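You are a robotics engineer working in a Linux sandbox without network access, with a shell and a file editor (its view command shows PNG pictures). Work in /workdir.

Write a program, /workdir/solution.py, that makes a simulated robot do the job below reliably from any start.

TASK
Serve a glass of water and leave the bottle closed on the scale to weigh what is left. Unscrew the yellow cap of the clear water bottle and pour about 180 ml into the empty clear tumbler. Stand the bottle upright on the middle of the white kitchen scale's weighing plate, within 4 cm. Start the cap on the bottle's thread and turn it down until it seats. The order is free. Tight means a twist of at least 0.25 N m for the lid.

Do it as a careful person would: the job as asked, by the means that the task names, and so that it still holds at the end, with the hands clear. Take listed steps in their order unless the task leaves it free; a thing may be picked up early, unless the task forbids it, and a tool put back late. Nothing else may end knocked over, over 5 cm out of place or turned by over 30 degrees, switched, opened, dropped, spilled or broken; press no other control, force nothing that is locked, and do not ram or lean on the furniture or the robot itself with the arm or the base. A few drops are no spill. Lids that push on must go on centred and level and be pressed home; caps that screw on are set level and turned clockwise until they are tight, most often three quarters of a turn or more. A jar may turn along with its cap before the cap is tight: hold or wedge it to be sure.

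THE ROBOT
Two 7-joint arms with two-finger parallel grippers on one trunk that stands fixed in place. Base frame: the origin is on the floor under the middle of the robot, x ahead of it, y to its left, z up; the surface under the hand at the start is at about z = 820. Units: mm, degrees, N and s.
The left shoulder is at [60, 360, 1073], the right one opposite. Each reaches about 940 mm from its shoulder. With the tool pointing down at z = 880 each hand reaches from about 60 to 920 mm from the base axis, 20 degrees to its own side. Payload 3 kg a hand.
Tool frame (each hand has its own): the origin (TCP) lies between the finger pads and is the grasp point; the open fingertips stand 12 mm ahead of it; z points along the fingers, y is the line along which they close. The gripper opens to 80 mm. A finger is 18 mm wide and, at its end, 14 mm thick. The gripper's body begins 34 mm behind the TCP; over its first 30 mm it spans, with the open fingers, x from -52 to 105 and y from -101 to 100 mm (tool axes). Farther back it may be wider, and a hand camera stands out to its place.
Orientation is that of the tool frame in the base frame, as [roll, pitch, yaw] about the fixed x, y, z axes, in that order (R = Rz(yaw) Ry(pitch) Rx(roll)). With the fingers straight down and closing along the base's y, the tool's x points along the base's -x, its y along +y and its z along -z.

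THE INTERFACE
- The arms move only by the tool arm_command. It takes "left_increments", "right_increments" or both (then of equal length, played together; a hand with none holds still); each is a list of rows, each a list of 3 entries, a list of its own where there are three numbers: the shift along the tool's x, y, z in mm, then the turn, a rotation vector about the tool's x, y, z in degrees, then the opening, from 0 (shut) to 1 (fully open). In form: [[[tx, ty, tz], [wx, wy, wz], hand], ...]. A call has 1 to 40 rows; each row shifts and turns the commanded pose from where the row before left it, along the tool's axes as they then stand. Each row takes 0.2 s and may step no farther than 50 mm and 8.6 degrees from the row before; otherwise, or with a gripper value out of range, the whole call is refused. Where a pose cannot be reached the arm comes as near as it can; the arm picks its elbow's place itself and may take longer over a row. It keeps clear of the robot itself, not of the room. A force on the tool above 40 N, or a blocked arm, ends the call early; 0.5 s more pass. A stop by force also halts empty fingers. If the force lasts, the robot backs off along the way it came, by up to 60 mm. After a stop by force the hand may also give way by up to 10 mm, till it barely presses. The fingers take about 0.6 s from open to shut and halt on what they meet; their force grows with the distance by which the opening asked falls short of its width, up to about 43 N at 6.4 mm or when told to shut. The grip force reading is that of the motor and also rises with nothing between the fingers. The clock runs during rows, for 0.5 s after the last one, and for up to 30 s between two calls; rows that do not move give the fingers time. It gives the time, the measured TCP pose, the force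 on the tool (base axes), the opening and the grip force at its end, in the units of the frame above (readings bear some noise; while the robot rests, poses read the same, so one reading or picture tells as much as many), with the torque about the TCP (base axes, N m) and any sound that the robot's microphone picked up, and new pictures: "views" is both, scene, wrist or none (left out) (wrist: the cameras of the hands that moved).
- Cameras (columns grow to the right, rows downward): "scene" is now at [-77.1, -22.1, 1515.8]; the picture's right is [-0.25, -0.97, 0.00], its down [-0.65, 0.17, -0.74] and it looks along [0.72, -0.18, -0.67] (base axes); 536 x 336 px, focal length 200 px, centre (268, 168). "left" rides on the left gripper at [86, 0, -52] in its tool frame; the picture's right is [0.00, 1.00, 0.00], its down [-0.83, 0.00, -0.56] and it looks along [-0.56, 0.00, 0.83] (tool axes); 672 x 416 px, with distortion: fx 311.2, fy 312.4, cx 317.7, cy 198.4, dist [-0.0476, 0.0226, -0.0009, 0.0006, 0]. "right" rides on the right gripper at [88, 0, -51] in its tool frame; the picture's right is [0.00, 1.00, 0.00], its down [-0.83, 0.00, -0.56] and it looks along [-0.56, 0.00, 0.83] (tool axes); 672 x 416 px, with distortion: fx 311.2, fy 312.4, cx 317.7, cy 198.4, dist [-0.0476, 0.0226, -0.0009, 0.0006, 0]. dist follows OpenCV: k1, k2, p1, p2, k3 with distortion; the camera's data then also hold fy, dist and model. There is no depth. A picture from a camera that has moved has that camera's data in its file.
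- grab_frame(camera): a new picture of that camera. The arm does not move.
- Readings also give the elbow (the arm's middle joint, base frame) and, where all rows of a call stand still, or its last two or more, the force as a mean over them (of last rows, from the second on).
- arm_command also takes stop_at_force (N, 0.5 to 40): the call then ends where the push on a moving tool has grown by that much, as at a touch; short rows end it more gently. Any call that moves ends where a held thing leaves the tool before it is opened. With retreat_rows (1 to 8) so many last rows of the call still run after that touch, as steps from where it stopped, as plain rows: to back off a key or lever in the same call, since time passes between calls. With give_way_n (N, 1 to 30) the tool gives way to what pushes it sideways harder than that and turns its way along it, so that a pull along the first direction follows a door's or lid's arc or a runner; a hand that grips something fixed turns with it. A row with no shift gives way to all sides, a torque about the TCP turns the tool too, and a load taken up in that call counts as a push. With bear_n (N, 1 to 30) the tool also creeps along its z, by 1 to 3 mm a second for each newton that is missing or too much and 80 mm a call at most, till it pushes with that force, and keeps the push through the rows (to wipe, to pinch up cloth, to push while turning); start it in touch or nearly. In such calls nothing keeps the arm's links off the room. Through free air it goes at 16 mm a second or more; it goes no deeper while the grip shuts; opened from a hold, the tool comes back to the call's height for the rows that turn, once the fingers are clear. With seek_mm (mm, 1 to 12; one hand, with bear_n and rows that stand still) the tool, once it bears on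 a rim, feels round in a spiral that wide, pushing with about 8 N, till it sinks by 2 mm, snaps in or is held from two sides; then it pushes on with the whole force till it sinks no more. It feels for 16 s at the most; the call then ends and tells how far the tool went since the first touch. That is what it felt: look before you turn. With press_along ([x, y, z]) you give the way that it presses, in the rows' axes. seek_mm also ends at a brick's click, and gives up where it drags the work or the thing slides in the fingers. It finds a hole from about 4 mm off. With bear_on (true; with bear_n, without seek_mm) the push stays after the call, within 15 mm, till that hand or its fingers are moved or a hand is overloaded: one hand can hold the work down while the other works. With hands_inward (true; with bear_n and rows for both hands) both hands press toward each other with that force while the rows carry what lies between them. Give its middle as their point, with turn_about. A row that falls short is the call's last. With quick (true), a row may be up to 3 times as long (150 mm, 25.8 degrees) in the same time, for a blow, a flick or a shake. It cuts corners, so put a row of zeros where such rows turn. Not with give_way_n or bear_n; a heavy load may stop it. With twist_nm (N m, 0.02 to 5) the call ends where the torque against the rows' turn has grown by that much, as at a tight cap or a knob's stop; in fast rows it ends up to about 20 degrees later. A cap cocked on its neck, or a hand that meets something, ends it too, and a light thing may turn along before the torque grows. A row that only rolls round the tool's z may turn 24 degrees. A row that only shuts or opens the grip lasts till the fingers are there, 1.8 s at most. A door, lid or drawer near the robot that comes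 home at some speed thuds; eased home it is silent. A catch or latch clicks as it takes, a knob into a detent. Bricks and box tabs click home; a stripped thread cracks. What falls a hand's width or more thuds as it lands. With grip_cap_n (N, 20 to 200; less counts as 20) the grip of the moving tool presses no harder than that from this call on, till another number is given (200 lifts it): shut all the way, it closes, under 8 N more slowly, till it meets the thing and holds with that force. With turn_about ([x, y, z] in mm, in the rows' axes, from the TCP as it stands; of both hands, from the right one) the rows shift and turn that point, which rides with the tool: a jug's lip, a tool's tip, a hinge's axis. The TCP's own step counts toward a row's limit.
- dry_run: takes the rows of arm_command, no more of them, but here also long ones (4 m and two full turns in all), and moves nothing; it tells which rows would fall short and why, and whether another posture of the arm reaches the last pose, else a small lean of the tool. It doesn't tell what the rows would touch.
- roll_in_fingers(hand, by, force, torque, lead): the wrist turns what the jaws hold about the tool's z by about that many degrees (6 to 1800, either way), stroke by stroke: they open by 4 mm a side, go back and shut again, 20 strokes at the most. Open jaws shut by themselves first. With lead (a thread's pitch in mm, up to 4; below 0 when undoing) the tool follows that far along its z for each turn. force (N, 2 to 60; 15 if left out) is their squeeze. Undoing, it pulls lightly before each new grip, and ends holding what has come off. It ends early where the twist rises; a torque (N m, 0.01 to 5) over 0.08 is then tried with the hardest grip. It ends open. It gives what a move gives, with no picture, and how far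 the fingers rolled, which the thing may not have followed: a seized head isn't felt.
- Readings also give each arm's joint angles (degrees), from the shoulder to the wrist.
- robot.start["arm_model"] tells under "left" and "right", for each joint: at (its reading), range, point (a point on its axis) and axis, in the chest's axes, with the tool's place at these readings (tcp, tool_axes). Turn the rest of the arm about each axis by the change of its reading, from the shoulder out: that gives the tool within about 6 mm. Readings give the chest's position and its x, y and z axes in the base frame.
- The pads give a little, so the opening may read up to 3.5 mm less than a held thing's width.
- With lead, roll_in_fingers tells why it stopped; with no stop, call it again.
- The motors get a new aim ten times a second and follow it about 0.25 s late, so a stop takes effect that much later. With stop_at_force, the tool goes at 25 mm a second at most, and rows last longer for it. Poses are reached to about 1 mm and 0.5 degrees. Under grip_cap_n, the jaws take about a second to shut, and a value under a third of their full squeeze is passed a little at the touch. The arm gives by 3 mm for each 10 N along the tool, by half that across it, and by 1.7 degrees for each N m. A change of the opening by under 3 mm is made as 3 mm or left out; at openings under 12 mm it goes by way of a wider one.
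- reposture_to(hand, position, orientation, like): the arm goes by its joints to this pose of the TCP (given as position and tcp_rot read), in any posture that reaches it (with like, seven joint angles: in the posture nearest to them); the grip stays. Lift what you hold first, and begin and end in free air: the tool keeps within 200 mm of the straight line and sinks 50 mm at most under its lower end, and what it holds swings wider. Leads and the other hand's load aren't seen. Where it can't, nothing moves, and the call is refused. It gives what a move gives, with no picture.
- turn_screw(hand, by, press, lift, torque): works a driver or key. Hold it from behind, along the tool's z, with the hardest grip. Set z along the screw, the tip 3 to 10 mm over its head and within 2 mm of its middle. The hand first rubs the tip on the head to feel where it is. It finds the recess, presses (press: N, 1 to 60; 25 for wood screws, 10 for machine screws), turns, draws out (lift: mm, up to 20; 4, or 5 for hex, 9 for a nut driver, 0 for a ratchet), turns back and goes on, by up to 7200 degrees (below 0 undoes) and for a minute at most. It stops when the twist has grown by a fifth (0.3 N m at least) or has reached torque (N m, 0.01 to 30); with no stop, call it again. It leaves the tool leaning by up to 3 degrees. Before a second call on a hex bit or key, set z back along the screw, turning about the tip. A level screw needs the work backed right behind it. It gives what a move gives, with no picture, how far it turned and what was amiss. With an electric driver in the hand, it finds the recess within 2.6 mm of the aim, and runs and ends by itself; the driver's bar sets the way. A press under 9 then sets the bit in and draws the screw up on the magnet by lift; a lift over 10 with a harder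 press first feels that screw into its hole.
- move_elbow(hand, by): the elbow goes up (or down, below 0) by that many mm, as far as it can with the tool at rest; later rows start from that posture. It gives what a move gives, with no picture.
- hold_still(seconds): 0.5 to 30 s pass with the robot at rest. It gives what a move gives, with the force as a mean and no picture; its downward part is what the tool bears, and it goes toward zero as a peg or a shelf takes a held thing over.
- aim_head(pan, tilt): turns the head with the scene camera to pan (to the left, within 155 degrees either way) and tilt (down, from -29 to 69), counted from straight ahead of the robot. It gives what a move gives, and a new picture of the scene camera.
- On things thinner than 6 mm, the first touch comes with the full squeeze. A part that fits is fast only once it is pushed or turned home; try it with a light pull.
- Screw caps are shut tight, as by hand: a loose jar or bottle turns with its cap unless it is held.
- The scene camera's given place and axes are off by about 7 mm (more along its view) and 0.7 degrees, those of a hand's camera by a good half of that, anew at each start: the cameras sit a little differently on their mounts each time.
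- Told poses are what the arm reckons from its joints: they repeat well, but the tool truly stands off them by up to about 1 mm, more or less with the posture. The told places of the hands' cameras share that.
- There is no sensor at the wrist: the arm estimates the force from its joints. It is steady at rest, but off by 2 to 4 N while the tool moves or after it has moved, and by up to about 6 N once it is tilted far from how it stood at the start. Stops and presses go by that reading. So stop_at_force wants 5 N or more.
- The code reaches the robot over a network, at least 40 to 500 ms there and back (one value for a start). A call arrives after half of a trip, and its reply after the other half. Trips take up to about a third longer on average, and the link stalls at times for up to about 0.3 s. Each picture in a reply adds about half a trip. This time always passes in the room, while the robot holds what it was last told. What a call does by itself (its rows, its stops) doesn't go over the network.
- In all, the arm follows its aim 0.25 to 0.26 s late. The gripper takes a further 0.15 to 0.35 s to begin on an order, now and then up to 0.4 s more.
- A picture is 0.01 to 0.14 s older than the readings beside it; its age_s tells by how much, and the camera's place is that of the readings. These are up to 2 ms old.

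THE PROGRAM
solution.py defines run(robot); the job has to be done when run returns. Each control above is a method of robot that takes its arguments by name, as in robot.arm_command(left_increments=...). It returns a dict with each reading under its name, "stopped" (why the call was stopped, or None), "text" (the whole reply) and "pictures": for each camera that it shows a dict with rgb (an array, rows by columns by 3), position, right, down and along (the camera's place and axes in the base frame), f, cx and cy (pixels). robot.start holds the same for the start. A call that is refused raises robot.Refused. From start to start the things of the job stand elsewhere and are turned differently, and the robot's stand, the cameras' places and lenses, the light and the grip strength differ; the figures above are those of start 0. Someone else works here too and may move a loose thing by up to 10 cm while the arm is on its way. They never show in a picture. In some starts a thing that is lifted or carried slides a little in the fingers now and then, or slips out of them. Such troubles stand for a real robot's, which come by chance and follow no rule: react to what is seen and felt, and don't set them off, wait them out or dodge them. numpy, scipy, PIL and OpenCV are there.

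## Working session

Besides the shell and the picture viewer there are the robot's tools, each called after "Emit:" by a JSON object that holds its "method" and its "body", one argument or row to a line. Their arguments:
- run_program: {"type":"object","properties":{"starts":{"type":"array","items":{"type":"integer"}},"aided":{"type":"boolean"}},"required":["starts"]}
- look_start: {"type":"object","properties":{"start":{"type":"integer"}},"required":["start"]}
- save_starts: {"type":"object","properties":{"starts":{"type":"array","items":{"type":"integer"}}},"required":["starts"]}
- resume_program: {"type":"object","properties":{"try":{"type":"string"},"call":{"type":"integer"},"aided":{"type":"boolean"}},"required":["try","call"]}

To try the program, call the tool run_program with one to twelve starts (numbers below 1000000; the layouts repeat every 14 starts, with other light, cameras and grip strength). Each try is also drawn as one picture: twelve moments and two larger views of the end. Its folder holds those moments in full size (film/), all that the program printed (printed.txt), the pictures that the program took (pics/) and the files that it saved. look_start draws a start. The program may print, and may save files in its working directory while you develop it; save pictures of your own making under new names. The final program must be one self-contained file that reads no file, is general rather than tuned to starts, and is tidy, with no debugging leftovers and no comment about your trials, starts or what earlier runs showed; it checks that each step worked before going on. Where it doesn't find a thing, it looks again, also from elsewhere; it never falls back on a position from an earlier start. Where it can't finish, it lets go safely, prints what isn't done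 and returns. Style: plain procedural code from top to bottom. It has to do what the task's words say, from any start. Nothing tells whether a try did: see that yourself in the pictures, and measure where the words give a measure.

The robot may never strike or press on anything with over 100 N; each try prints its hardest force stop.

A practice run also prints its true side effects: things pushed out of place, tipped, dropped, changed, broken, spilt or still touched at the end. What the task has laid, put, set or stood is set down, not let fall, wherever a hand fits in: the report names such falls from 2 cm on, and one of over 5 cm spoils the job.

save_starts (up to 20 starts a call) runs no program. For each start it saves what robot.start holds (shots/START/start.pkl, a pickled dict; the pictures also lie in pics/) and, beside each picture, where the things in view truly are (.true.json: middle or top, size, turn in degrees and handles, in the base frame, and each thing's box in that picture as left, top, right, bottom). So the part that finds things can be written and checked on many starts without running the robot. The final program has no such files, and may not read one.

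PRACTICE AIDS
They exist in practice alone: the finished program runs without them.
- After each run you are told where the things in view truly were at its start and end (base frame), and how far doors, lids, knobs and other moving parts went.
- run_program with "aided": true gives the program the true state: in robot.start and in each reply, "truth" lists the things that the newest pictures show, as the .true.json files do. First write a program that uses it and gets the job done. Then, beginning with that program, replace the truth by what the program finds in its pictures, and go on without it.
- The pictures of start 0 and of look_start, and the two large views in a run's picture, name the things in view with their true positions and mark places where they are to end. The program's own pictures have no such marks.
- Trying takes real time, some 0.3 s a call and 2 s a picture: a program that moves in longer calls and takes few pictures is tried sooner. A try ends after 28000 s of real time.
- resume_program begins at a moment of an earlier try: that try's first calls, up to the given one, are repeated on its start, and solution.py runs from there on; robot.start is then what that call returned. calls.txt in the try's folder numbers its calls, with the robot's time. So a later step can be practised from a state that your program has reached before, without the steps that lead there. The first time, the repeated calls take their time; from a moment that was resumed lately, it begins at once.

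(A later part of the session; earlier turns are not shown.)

```bash
cd /workdir; cut -c1-200 runs/011_start22/printed.txt | grep -v "every row" | head -105
```

```text
      TRUE water bottle [741.0, -166.0, 944.0] 4.0 0
      TRUE tumbler [648.0, -13.0, 866.0] -97.0 0
      TRUE lid [644.0, -357.0, 1149.0] 168.0 17
  1 arm R 1  t76.2 w2 p[644.0 -358.7 1153.2] e[179.9 17.1 -108.3] F[1.1 1.5 0.3] M[-0.15 0.25 0.15] g[57.9 30.6] q7 -82.5
  2 arm L 1  t77.2 w3 p[737.3 -167.3 933.1] e[44.7 -90.0 155.4] F[-1.0 2.0 -0.7] M[-0.36 0.43 -0.23] g[57.9 30.6] q7 -58.5
49.4 52.4
  3 arm L 16  t81.1 w9 p[738.0 -167.6 1027.3] e[-155.1 -90.0 -4.8] F[1.0 1.4 -0.9] M[-0.42 0.36 -0.23] g[50.4 30.6] q7 -63.2
      STOP stopped in row 16 (left hand): the held thing left the tool; the commanded pose is now the measured one
      TRUE water bottle [744.0, -180.0, 945.0] 7.0 3
  4 arm L 1  t82.5 w11 p[738.0 -167.6 1027.2] e[56.8 -90.0 143.3] F[0.8 2.1 -1.9] M[-0.38 0.35 -0.26] g[80.1 30.6] q7 -63.2
      TRUE water bottle [745.0, -185.0, 944.0] 7.0 0
  5 arm L 8  t85.0 w13 p[569.5 -228.3 993.0] e[-101.7 -90.0 -58.2] F[0.0 2.4 -0.4] M[-0.37 0.36 -0.34] g[80.1 30.6] q7 -54.6
      TRUE lid [645.0, -357.0, 1149.0] 168.0 17
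  6 grab_frame L  
      TRUE kitchen scale pan [747.0, -180.0, 838.0] -90.0 None
      TRUE lid [644.0, -357.0, 1149.0] 168.0 17
   SEEN bottle [ 743. -181.  838.]
  7 dry_run L 3 
   CHOSE (np.float64(20.317734073245383), 95.0) 31.7
  8 arm L 4  t87.5 w16 p[672.2 -192.4 1092.7] e[-140.2 -89.8 -19.6] F[-0.7 2.2 -0.8] M[-0.39 0.36 -0.25] g[80.1 30.6] q7 -64.7
  9 grab_frame L  
   SEEN bottle [ 743.4 -181.9  838. ]
 10 arm L 1  t89.0 w18 p[672.4 -190.9 1093.0] e[-117.9 -90.0 -41.5] F[0.2 1.4 -1.2] M[-0.36 0.29 -0.27] g[80.1 30.6] q7 -64.7
 11 dry_run L 3 
   CHOSE (np.float64(4.588491902863645), 95.0) 31.2
 12 arm L 3  t90.8 w20 p[670.6 -188.1 1093.4] e[-5.7 -90.0 -169.9] F[-0.3 1.9 0.1] M[-0.39 0.47 -0.15] g[80.1 30.6] q7 -55.2
 13 grab_frame L  
   SEEN bottle [ 743.3 -181.3  838. ]
 14 arm L 2  t92.6 w22 p[671.4 -186.5 1007.7] e[2.7 -90.0 -178.1] F[-0.6 0.9 -0.2] M[-0.41 0.35 -0.22] g[80.1 30.6] q7 -48.2
      TRUE lid [645.0, -358.0, 1149.0] 168.0 17
 15 grab_frame L  
      TRUE lid [644.0, -357.0, 1149.0] 168.0 17
   SEEN bottle [ 742.5 -181.3  838. ]
 16 arm L 3  t94.6 w24 p[680.1 -186.9 934.6] e[13.0 -89.9 171.5] F[0.5 3.5 0.1] M[-0.41 0.4 -0.44] g[80.1 30.6] q7 -44.3
 17 arm L 4  t96.2 w25 p[740.0 -180.9 931.4] e[-139.8 -90.0 -35.6] F[-1.8 2.1 0.0] M[-0.5 0.48 -0.33] g[80.1 30.6] q7 -48.7
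 18 arm L 1  t97.7 w27 p[740.1 -181.4 932.2] e[-67.7 -90.0 -107.6] F[-1.1 1.0 1.4] M[-0.52 0.39 -0.36] g[59.6 30.6] q7 -48.7
      TRUE water bottle [745.0, -181.0, 945.0] 7.0 1
 19 arm L 16  t101.7 w32 p[740.9 -180.8 1025.9] e[30.6 -90.0 153.9] F[0.4 1.4 -5.5] M[-0.44 0.2 -0.08] g[59.4 30.6] q7 -54.2
      TRUE water bottle [745.0, -181.0, 1012.0] 8.0 0
      TRUE lid [645.0, -357.0, 1149.0] 168.0 17
 20 dry_run L 4 
      TRUE water bottle [745.0, -181.0, 1011.0] 8.0 0
   CHOSE 5.061520606801626 20.0
 21 arm L 11  t105.2 w38 p[630.7 111.1 1027.7] e[7.5 -90.0 177.5] F[1.4 0.4 -4.3] M[-0.41 0.24 -0.23] g[59.4 30.6] q7 -23.7
      TRUE water bottle [635.0, 111.0, 1013.0] 9.0 0
      TRUE tumbler [576.0, 70.0, 866.0] -22.0 0
      TRUE lid [645.0, -358.0, 1149.0] 168.0 17
      TRUE sponge [679.0, 320.0, 836.0] None None
      TRUE spray bottle [849.0, 440.0, 955.0] -120.0 0
 22 dry_run R 1 
      TRUE water bottle [635.0, 111.0, 1014.0] 9.0 0
      TRUE lid [645.0, -357.0, 1149.0] 168.0 17
 23 arm R 6  t107.6 w41 p[549.8 -155.1 1186.9] e[180.0 5.0 -124.5] F[0.0 1.0 -0.5] M[-0.09 0.04 0.16] g[59.4 30.6] q7 -35.7
      TRUE water bottle [636.0, 111.0, 1013.0] 9.0 0
      TRUE lid [550.0, -155.0, 1182.0] 153.0 5
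 24 grab_frame R  
      TRUE water bottle [636.0, 111.0, 1014.0] 9.0 0
      TRUE lid [550.0, -155.0, 1183.0] 154.0 5
   SEEN glass [576.  66. 911.]
 25 arm R 6  t110.2 w46 p[644.7 -358.4 1154.0] e[-180.0 17.2 -108.2] F[0.0 2.0 -0.3] M[-0.15 0.11 0.02] g[59.4 30.4] q7 -82.7
      TRUE water bottle [635.0, 111.0, 1014.0] 9.0 0
      TRUE lid [645.0, -357.0, 1147.0] 172.0 17
 26 dry_run L 4 
      TRUE lid [645.0, -357.0, 1146.0] 172.0 17
   CHOSE 10.16673502769006 21.1
 27 arm L 4  t112.2 w49 p[550.6 191.4 1027.9] e[53.0 -89.9 137.4] F[1.0 0.1 -4.9] M[-0.47 0.29 -0.07] g[59.4 30.4] q7 -22.1
      TRUE water bottle [555.0, 192.0, 1013.0] 14.0 1
      TRUE lid [645.0, -356.0, 1146.0] 172.0 17
 28 dry_run R 1 
 29 arm R 7  t114.8 w53 p[502.4 -86.9 1186.5] e[179.9 5.0 -115.1] F[1.1 1.0 -0.5] M[-0.06 0.15 0.04] g[59.4 30.4] q7 -37.2
      TRUE water bottle [555.0, 191.0, 1014.0] 14.0 1
      TRUE lid [502.0, -87.0, 1179.0] 166.0 5
 30 grab_frame R  
      TRUE lid [502.0, -86.0, 1180.0] 166.0 5
   SEEN glass [576.  66. 911.]
 31 arm L 15  t119.4 w60 p[549.5 191.8 964.5] e[-90.3 -23.9 -79.6] F[-0.4 1.1 -2.6] M[-0.6 0.56 -0.27] g[59.4 30.4] q7 -81.2
      TRUE water bottle [552.0, 206.0, 959.0] 12.0 66
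 32 grab_frame R  
   SEEN glass [576.  66. 911.] mouth None
 33 arm L 4  t121.5 w71 p[551.2 191.2 963.1] e[-89.9 -16.2 -79.7] F[0.0 2.0 -4.0] M[-0.55 0.26 -0.26] g[59.4 30.4] q7 -88.7
      TRUE water bottle [553.0, 206.0, 959.0] 11.0 74
 34 arm L 29  t128.2 w145 p[551.7 191.4 964.5] e[-89.8 -10.9 -80.1] F[0.2 1.5 -4.1] M[-0.44 0.32 -0.26] g[59.4 30.4] q7 -93.8
      TRUE water bottle [554.0, 206.0, 962.0] 11.0 79
   TILT 79.1 asked 79
 35 arm L 17  t132.4 w188 p[550.2 192.1 1027.9] e[-73.6 -89.6 -96.3] F[-0.4 1.9 -5.5] M[-0.42 0.08 -0.21] g[59.4 30.4] q7 -22.4
      TRUE water bottle [555.0, 192.0, 1014.0] 14.0 0
 36 arm R 7  t134.7 w192 p[643.3 -358.8 1155.0] e[-179.7 17.1 -108.3] F[-0.1 0.9 0.7] M[-0.06 0.05 0.14] g[59.4 30.1] q7 -82.5
      TRUE water bottle [555.0, 193.0, 1014.0] 14.0 0
      TRUE lid [643.0, -360.0, 1144.0] 173.0 17
 37 dry_run L 4 
      TRUE water bottle [554.0, 192.0, 1014.0] 14.0 0
   CHOSE (array([ 747., -182.,  838.]), np.float64(-10.271229592564424)) 21.2
 38 arm L 13  t138.5 w203 p[743.9 -182.7 1027.3] e[-140.5 -89.9 -49.8] F[-0.5 4.6 -4.5] M[-0.4 0.29 -0.43] g[59.4 30.1] q7 -43.5
      TRUE water bottle [747.0, -183.0, 1010.0] -5.0 0
      TRUE tumbler [580.0, -12.0, 866.0] -77.0 0
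 39 grab_frame R  
      TRUE water bottle [747.0, -183.0, 1011.0] -5.0 0
      TRUE lid [643.0, -361.0, 1144.0] 172.0 17
   SEEN plate [ 747.5 -183.8  838. ]
 40 arm L 3  t140.7 w208 p[744.5 -181.3 961.5] e[-15.4 -89.8 -174.8] F[-1.2 1.5 7.0] M[-0.27 0.48 -0.11] g[59.4 30.1] q7 -38.2
      TRUE water bottle [748.0, -182.0, 944.0] -5.0 0
      TRUE lid [643.0, -360.0, 1144.0] 173.0 17
 41 arm L 13 {'stop_at_force': 5} t142.1 w211 p[744.5 -181.6 961.5] e[-27.1 -89.7 -163.1] F[-0.3 1.9 -1.2] M[-0.35 0.3 -0.13] g[59.4 30.1] q7 -38.3
      STOP stopped in row 3 (left hand): the force on the tool changed by as much as was asked; the commanded pose now lies on the row's line, as far along as th
      TRUE lid [643.0, -360.0, 1144.0] 172.0 17
```

```bash
cd /workdir; grep -n -e "TRUE tumbler" -e TILT -e "mouth" -e "held thing" -e "SEEN neck" -e TOUCH -e "TRUE lid" runs/011_start22/printed.txt | cut -c1-150 | awk 'NR<200' | grep -v "TRUE lid" ; tail -62 runs/011_start22/printed.txt | head -32 | cut -c1-200
```

```text
2:      TRUE tumbler [648.0, -13.0, 866.0] -97.0 0
8:      STOP stopped in row 16 (left hand): the held thing left the tool; the commanded pose is now the measured one
49:      TRUE tumbler [576.0, 70.0, 866.0] -22.0 0
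85:   SEEN glass [576.  66. 911.] mouth None
90:   TILT 79.1 asked 79
102:      TRUE tumbler [580.0, -12.0, 866.0] -77.0 0
137:      TRUE tumbler [609.0, -18.0, 866.0] -75.0 0
180:   SEEN glass [608. -22. 911.] mouth None
186:   TILT 82.2 asked 82
247:   SEEN glass [608. -22. 911.] mouth None
252:   TILT 84.7 asked 84.5
314:   SEEN glass [608. -22. 911.] mouth None
319:   TILT 86.4 asked 86.5
375:   SEEN glass [608. -22. 911.] mouth None
380:   TILT 88.1 asked 88.5
435:   SEEN glass [608. -22. 911.] mouth None
440:   TILT 90.3 asked 90.5
496:   SEEN neck [ 749.5 -181.6  838. ] [ 748.3 -181.4  838. ]
503:   TOUCH 14.400000000000091
      TRUE lid [645.0, -361.0, 1142.0] 172.0 17
197 arm L 3  t418.0 w1253 p[744.2 -182.3 932.8] e[-62.6 -89.8 -112.6] F[-1.4 1.5 0.0] M[-0.44 0.42 -0.11] g[80.1 30.1] q7 -49.0
      TRUE lid [645.0, -362.0, 1142.0] 172.0 17
198 arm L 1  t419.4 w1255 p[744.5 -182.0 932.9] e[-56.4 -89.8 -118.8] F[-1.1 1.3 -0.1] M[-0.45 0.43 -0.11] g[58.5 30.1] q7 -48.9
      TRUE water bottle [749.0, -182.0, 944.0] 16.0 0
199 arm R 6  t421.5 w1260 p[748.0 -182.0 1095.0] e[179.9 0.2 -151.8] F[-0.1 1.2 0.0] M[-0.13 0.0 -0.01] g[58.5 30.1] q7 -15.4
      TRUE water bottle [749.0, -182.0, 945.0] 16.0 0
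      TRUE lid [744.0, -184.0, 1085.0] 129.0 0
200 grab_frame R  
      TRUE water bottle [749.0, -182.0, 944.0] 16.0 0
201 arm R 9  t424.9 w1269 p[747.1 -182.8 1095.5] e[179.9 -0.1 27.5] F[-0.4 1.5 -0.3] M[-0.16 0.03 -0.03] g[58.5 30.1] q7 -187.5
      TRUE water bottle [749.0, -182.0, 945.0] 16.0 0
      TRUE lid [751.0, -181.0, 1086.0] -51.0 0
202 grab_frame R  
      TRUE water bottle [749.0, -182.0, 944.0] 16.0 0
      TRUE lid [751.0, -180.0, 1086.0] -51.0 0
   SEEN neck [ 749.5 -181.6  838. ] [ 748.3 -181.4  838. ]
203 arm R 1  t426.5 w1273 p[748.4 -180.6 1067.4] e[-179.8 0.3 28.4] F[-0.4 1.6 0.7] M[-0.13 -0.07 0.15] g[58.5 30.1] q7 -188.8
      TRUE water bottle [749.0, -182.0, 945.0] 16.0 0
      TRUE lid [752.0, -178.0, 1058.0] -50.0 1
204 arm R 10 {'stop_at_force': 6} t428.1 w1277 p[749.6 -181.3 1067.2] e[-179.9 0.1 28.4] F[0.7 1.7 1.8] M[-0.11 0.09 0.19] g[58.5 30.1] q7 -188.7
      STOP stopped in row 4 (right hand): the force on the tool changed by as much as was asked; the commanded pose now lies on the row's line, as far along as t
      TRUE lid [753.0, -179.0, 1057.0] -50.0 1
   TOUCH 14.400000000000091
205 arm R 1  t429.2 w1278 p[749.5 -181.2 1067.1] e[-180.0 0.1 28.4] F[0.6 1.5 2.9] M[-0.11 0.12 0.18] g[58.5 30.1] q7 -188.7
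      TRUE water bottle [749.0, -182.0, 944.0] 16.0 0
      TRUE lid [753.0, -179.0, 1057.0] -50.0 0
206 arm R 25 {'twist_nm': 0.5} t435.0 w1292 p[749.8 -181.0 1067.2] e[179.8 0.3 -171.7] F[0.8 3.2 4.3] M[-0.4 -0.06 0.13] g[58.5 30.1] q7 3.7
      TRUE water bottle [749.0, -182.0, 945.0] 16.0 0
      TRUE lid [745.0, -181.0, 1057.0] 110.0 1
207 arm R 34 {'twist_nm': 0.55} t442.6 w1311 p[749.6 -181.5 1067.1] e[179.8 -0.1 88.5] F[1.7 1.1 6.1] M[-0.13 0.21 0.03] g[58.5 30.1] q7 99.0
      TRUE water bottle [749.0, -182.0, 944.0] 16.0 0
```

```bash
cd /workdir; ls; ls src dev runs; cat src/a_head.py src/b_vision.py
```

```text
dev
m0.png
m1.png
m2.png
m3.png
mont.py
pics
runs
shots
solution.py
src
start0
summ.py
z.png
dev:
D.pkl
base.py
cam.py
e1.py
e2.py
e3.py
e4.py
e5.py
e6.py
e7.py
e8.py
e9.py
kin.py
lib0.py
pp.sh
show.py
t1.py
t10.py
t11.py
t12.py
t2.py
t3.py
t4.py
t5.py
t6.py
t7.py
t8.py
t9.py
vis0.py
wrap.py

runs:
002_start0
003_start0
004_start0
005_start0
007_start0
008_start1
008_start12
009_start22
010_start22
011_start22

src:
a_head.py
b_vision.py
c_motion.py
d_plan.py
e_steps.py
"""Pour a glass of water and leave the bottle, closed, on the kitchen scale.

The left hand holds the bottle from the side and pours. The right hand works the cap and
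lends its camera. The scale's own display tells how much there is and how much was poured.
Units: mm, degrees, N, grams. A pose is a pair (position, rotation matrix).
"""
from itertools import product
from types import SimpleNamespace

import cv2
import numpy as np
from scipy.optimize import least_squares
from scipy.spatial.transform import Rotation

UP = np.array([0.0, 0.0, 1.0])
SHOULDER = {"left": np.array([60.0, 360.0, 1073.0]), "right": np.array([60.0, -360.0, 1073.0])}

# The things. Heights on the bottle count from its foot.
TABLE = 820.0
PLATE = TABLE + 18
RIM, RIM_RADIUS = TABLE + 91, 39.0
COLLAR, SPRAY_TOP, SPRAY_RADIUS = TABLE + 205, TABLE + 275, 62.0
RING, MOUTH, CAP_GRIP = 199.0, 213.0, 214.0
LEAD = 4.0
SERVING = 180.0

# Openings that give the full squeeze, yet don't shut on the neck should the thing slip.
ON_BOTTLE, ON_CAP = 50 / 80, 22 / 80

# Where the left hand takes the bottle, and where it rides.
POUR_GRIP, CARRY_GRIP, TOP_GRIP = 95.0, 115.0, 209.0
CARRY_LEVEL = RIM + 22
POUR_LEVEL = TABLE + 144


class Trouble(Exception):
    """The job can't go on; the message says why."""


# ---------------------------------------------------------------- geometry

def turned(axis, degrees):
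    return Rotation.from_rotvec(np.multiply(axis, degrees), degrees=True).as_matrix()


def heading(vector):
    return np.degrees(np.arctan2(vector[1], vector[0]))


def sideways(azimuth):
    """Fingers level along the azimuth, camera on top."""
    return turned(UP, azimuth) @ [[0, 0, 1], [0, -1, 0], [1, 0, 0]]


def downward(azimuth):
    """Fingers straight down, camera looking along the azimuth."""
    return turned(UP, azimuth) @ np.diag([-1.0, 1.0, -1.0])


def aimed(eye, target):
    """The pose that puts a hand's camera at the eye and aims it at the target."""
    sight = np.subtract(target, eye)
    dip = np.degrees(np.arctan2(-sight[2], np.hypot(*sight[:2])))
    rotation = downward(heading(sight)) @ turned([0, 1, 0], dip - 56)
    return eye - rotation @ [87, 0, -52], rotation


def circle(radius, z, count=48):
    a = np.linspace(0, 2 * np.pi, count, endpoint=False)
    return np.column_stack([radius * np.cos(a), radius * np.sin(a), np.full(count, z)])


def block(*spans):
    return np.array(list(product(*(np.linspace(a, b, 2 + (b - a) // 20) for a, b in spans))))


def between(a, b, count):
    """So many poses in even steps from a to b, b included."""
    turn = Rotation.from_matrix(a[1].T @ b[1]).as_rotvec(degrees=True)
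    return [(a[0] + (b[0] - a[0]) * k / count, a[1] @ turned(turn, k / count))
            for k in range(1, count + 1)]


def raised(pose, height):
    return pose[0] + UP * height, pose[1]


def apart(a, b):
    return np.hypot(*np.subtract(a[:2], b[:2]))


RING_SHAPE = np.vstack([circle(15.1, 197), circle(15.1, 200.5)])
CAP_SHAPE = np.vstack([circle(15.1, 197), circle(15.5, 203), circle(15.5, 214), circle(14, 216)])
BOTTLE_SHAPE = np.vstack([circle(32, z, 12) for z in (0, 45, 90, 133)] + [circle(15, MOUTH, 12)])
HAND_SHAPE = np.vstack([
    block((-9, 9), (40, 56), (-34, 12)), block((-9, 9), (-56, -40), (-34, 12)),
    block((-32, 32), (-102, 102), (-100, -34)), block((32, 105), (-18, 18), (-72, -34)),
    block((-46, 46), (-46, 90), (-155, -100)), block((-55, 55), (-55, 55), (-330, -155))])
PADS = np.array([[0.4, -44.3, 2.2], [0.4, 45.1, 2.2]])


# ---------------------------------------------------------------- pictures

def project(cam, points):
    """Pixels of points in the base frame; points far out of sight land off the picture."""
    d = points - cam["position"]
    depth = np.maximum(d @ cam["along"], 1.0)
    x, y = d @ cam["right"] / depth, d @ cam["down"] / depth
    k1, k2, p1, p2, k3 = cam["dist"]
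    r2 = np.minimum(x * x + y * y, 4.0)
    gain = 1 + r2 * (k1 + r2 * (k2 + r2 * k3))
    u = x * gain + 2 * p1 * x * y + p2 * (r2 + 2 * x * x)
    v = y * gain + p1 * (r2 + 2 * y * y) + 2 * p2 * x * y
    return np.stack([cam["cx"] + cam["f"] * u, cam["cy"] + cam["fy"] * v], -1)


def on_plane(cam, pixel, point, normal=UP):
    """Where a pixel's ray meets the plane through the point."""
    lens = np.array([[cam["f"], 0, cam["cx"]], [0, cam["fy"], cam["cy"]], [0, 0, 1]])
    x, y = cv2.undistortPoints(np.array([[pixel]], float), lens, np.array(cam["dist"], float))[0, 0]
    ray = cam["along"] + x * cam["right"] + y * cam["down"]
    return cam["position"] + ray * ((point - cam["position"]) @ normal) / (ray @ normal)


def sample(cam, image, points):
    """The image's values at a two-dimensional array of points in the base frame."""
    pixels = project(cam, points).astype(np.float32)
    return cv2.remap(image.astype(np.float32), pixels[..., 0], pixels[..., 1], cv2.INTER_LINEAR)


def table_grid(z, step):
    x, y = np.meshgrid(np.arange(500, 1040, step), np.arange(-440, 640, step), indexing="ij")
    return np.stack([x, y, np.full(x.shape, z)], -1)


def blur(image, sigma):
    return cv2.GaussianBlur(image, (0, 0), sigma)


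def morph(image, operation, size):
    disc = cv2.getStructuringElement(cv2.MORPH_ELLIPSE, (size, size))
    return cv2.morphologyEx(image.astype(np.float32), operation, disc)


def blobs(mask, least):
    """The (column, row) pixels of each connected patch, the largest first."""
    count, labels, stats, _ = cv2.connectedComponentsWithStats(mask.astype(np.uint8))
    patches = [np.argwhere(labels == k)[:, ::-1] for k in range(1, count) if stats[k, 4] >= least]
    return sorted(patches, key=len, reverse=True)


def developed(picture, mount):
    """The picture with its colour cast and its camera's mounting error taken out."""
    image = picture["rgb"].astype(np.float32) + 1
    grey = image.mean(2)
    white = np.median(image[grey >= np.median(grey)], axis=0)
    return {**remounted(picture, mount), "image": image / white}


def remounted(cam, mount):
    axes = np.column_stack([cam["right"], cam["down"], cam["along"]])
    right, down, along = (axes @ turned(mount[3:], 1)).T
    return {**cam, "position": cam["position"] + axes @ mount[:3],
            "right": right, "down": down, "along": along}


def mounting_error(picture, pose):
    """Shift and turn of a hand's camera, from where its open finger pads appear."""
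    image = blur(developed(picture, np.zeros(6))["image"], 0.8)
    seen = []
    for first, last in ((60, 300), (340, 630)):
        part = image[230:, first:last]
        light = part.max(2)
        dark = light < 0.55 * np.percentile(light, 4) + 0.45 * np.median(light)
        mask = dark & (part[..., 1] < 1.35 * part[..., 0])
        patches = blobs(morph(morph(mask, cv2.MORPH_CLOSE, 3), cv2.MORPH_OPEN, 13), 500)
        if not patches:
            return np.zeros(6)
        seen.append(patches[0].mean(0) + [first, 230])
    pads = pose[0] + PADS @ pose[1].T
    spread = [2.5, 2.5, 5, 0.25, 0.25, 0.25]
    return least_squares(
        lambda m: np.r_[2 * (project(remounted(picture, m), pads) - seen).ravel(), m / spread],
        np.zeros(6)).x


def yellow(cam):
    r, g, b = blur(cam["image"], 0.6).transpose(2, 0, 1)
    return (b < 0.52 * r) & (g > 0.55 * r) & (g < 0.92 * r) & (r > 0.2)


def greenness(cam):
    r, g, b = blur(cam["image"], 0.9).transpose(2, 0, 1)
    return 1 - (r + b) / (2 * g)


def find_bottle(cam, level, capped):
    """The foot of the bottle that stands on this level, or None.

    It is known by the outline of its yellow cap or, when open, by the near side of the yellow
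    ring on its neck.
    """
    shape = CAP_SHAPE if capped else RING_SHAPE
    mask = yellow(cam)
    best, least = None, 2.0 if capped else 0.9
    for patch in blobs(morph(mask, cv2.MORPH_CLOSE, 5), 40):
        foot = on_plane(cam, patch.mean(0), UP * level + shape.mean(0)) - shape.mean(0)
        cut = patch.min() < 2 or (patch.max(0) + 3 > mask.shape[::-1]).any()
        if cut or not 520 < foot[0] < 1020:
            continue
        near = heading(project(cam, foot + UP * (RING - 10)) - project(cam, foot + UP * RING))
        angles = np.radians(near + (np.arange(0, 360, 20) if capped else np.arange(-80, 81, 16)))
        ways = np.array([np.cos(angles), np.sin(angles)])
        reach = (patch @ ways).max(0) + 0.3
        fit = least_squares(lambda d: (project(cam, shape + foot + [*d, 0]) @ ways).max(0) - reach, [0, 0])
        foot = foot + [*fit.x, 0]
        mm_per_pixel = abs((foot + UP * RING - cam["position"]) @ cam["along"]) / cam["f"]
        misfit = np.sqrt(np.mean(fit.fun ** 2)) * mm_per_pixel
        if misfit < least:
            best, least = foot, misfit
    return best


def find_mouth(cam, pose):
    """The middle of the held bottle's mouth in the tool's frame, by its neck ring, or None."""
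    for patch in blobs(morph(yellow(cam), cv2.MORPH_CLOSE, 9), 25):
        middle = (patch.min(0) + patch.max(0)) / 2
        ring = (on_plane(cam, middle, pose[0], pose[1][:, 1]) - pose[0]) @ pose[1]
        if abs(ring[0] - (RING - POUR_GRIP)) < 45 and abs(ring[2]) < 30:
            return ring + [MOUTH - RING, 0, 0]
    return None


def find_tumbler(cam):
    """The middle of the tumbler's rim, which shows as a thin dark circle, or None."""
    ridges = morph(np.log(blur(cam["image"].mean(2), 0.8)), cv2.MORPH_BLACKHAT, 9)
    grid = table_grid(RIM, 2)
    radius = np.hypot(*np.mgrid[-50:51:2, -50:51:2]) - RIM_RADIUS
    on, beside = abs(radius) < 1.5, abs(abs(radius) - 8) < 2
    score = cv2.filter2D(sample(cam, np.tanh(ridges / 0.12), grid), -1, on / on.sum() - beside / beside.sum())
    if score.max() < 0.35:
        return None
    return grid[np.unravel_index(score.argmax(), score.shape)]


def find_scale(cam):
    """The middle of the display and the scale's rotation, or None.

    The display is a pale green field with the dark tare button to its right.
    """
    grid = table_grid(PLATE, 1)
    green = sample(cam, greenness(cam), grid)
    grey = blur(sample(cam, cam["image"].mean(2), grid), 1)
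    field = morph(morph((green > 0.045) & (green < 0.2), cv2.MORPH_OPEN, 3), cv2.MORPH_CLOSE, 11)
    dark = morph(grey < 0.6 * morph(grey, cv2.MORPH_CLOSE, 31), cv2.MORPH_CLOSE, 7)
    buttons = [patch.mean(0) for patch in blobs(dark, 150) if np.ptp(patch, axis=0).max() < 25]
    for patch in blobs(field, 900):
        middle, sides, _ = cv2.minAreaRect(patch.astype(np.float32))
        for button in buttons:
            if np.allclose(sorted(sides), [24, 60], atol=7) and abs(apart(button, middle) - 55) < 5:
                display = grid[0, 0] + [middle[1], middle[0], 0]
                return display, turned(UP, heading((button - middle)[::-1]) + 90)
    return None


def find_spray(cams):
    """The spray bottle's axis: where all the views see green at the height of its collar."""
    grid = table_grid(COLLAR, 3)
    green = np.all([sample(cam, morph(greenness(cam) > 0.3, cv2.MORPH_DILATE, 5), grid) > 0.5
                    for cam in cams], axis=0)
    return np.median(grid[green], axis=0) if green.sum() > 10 else None
```

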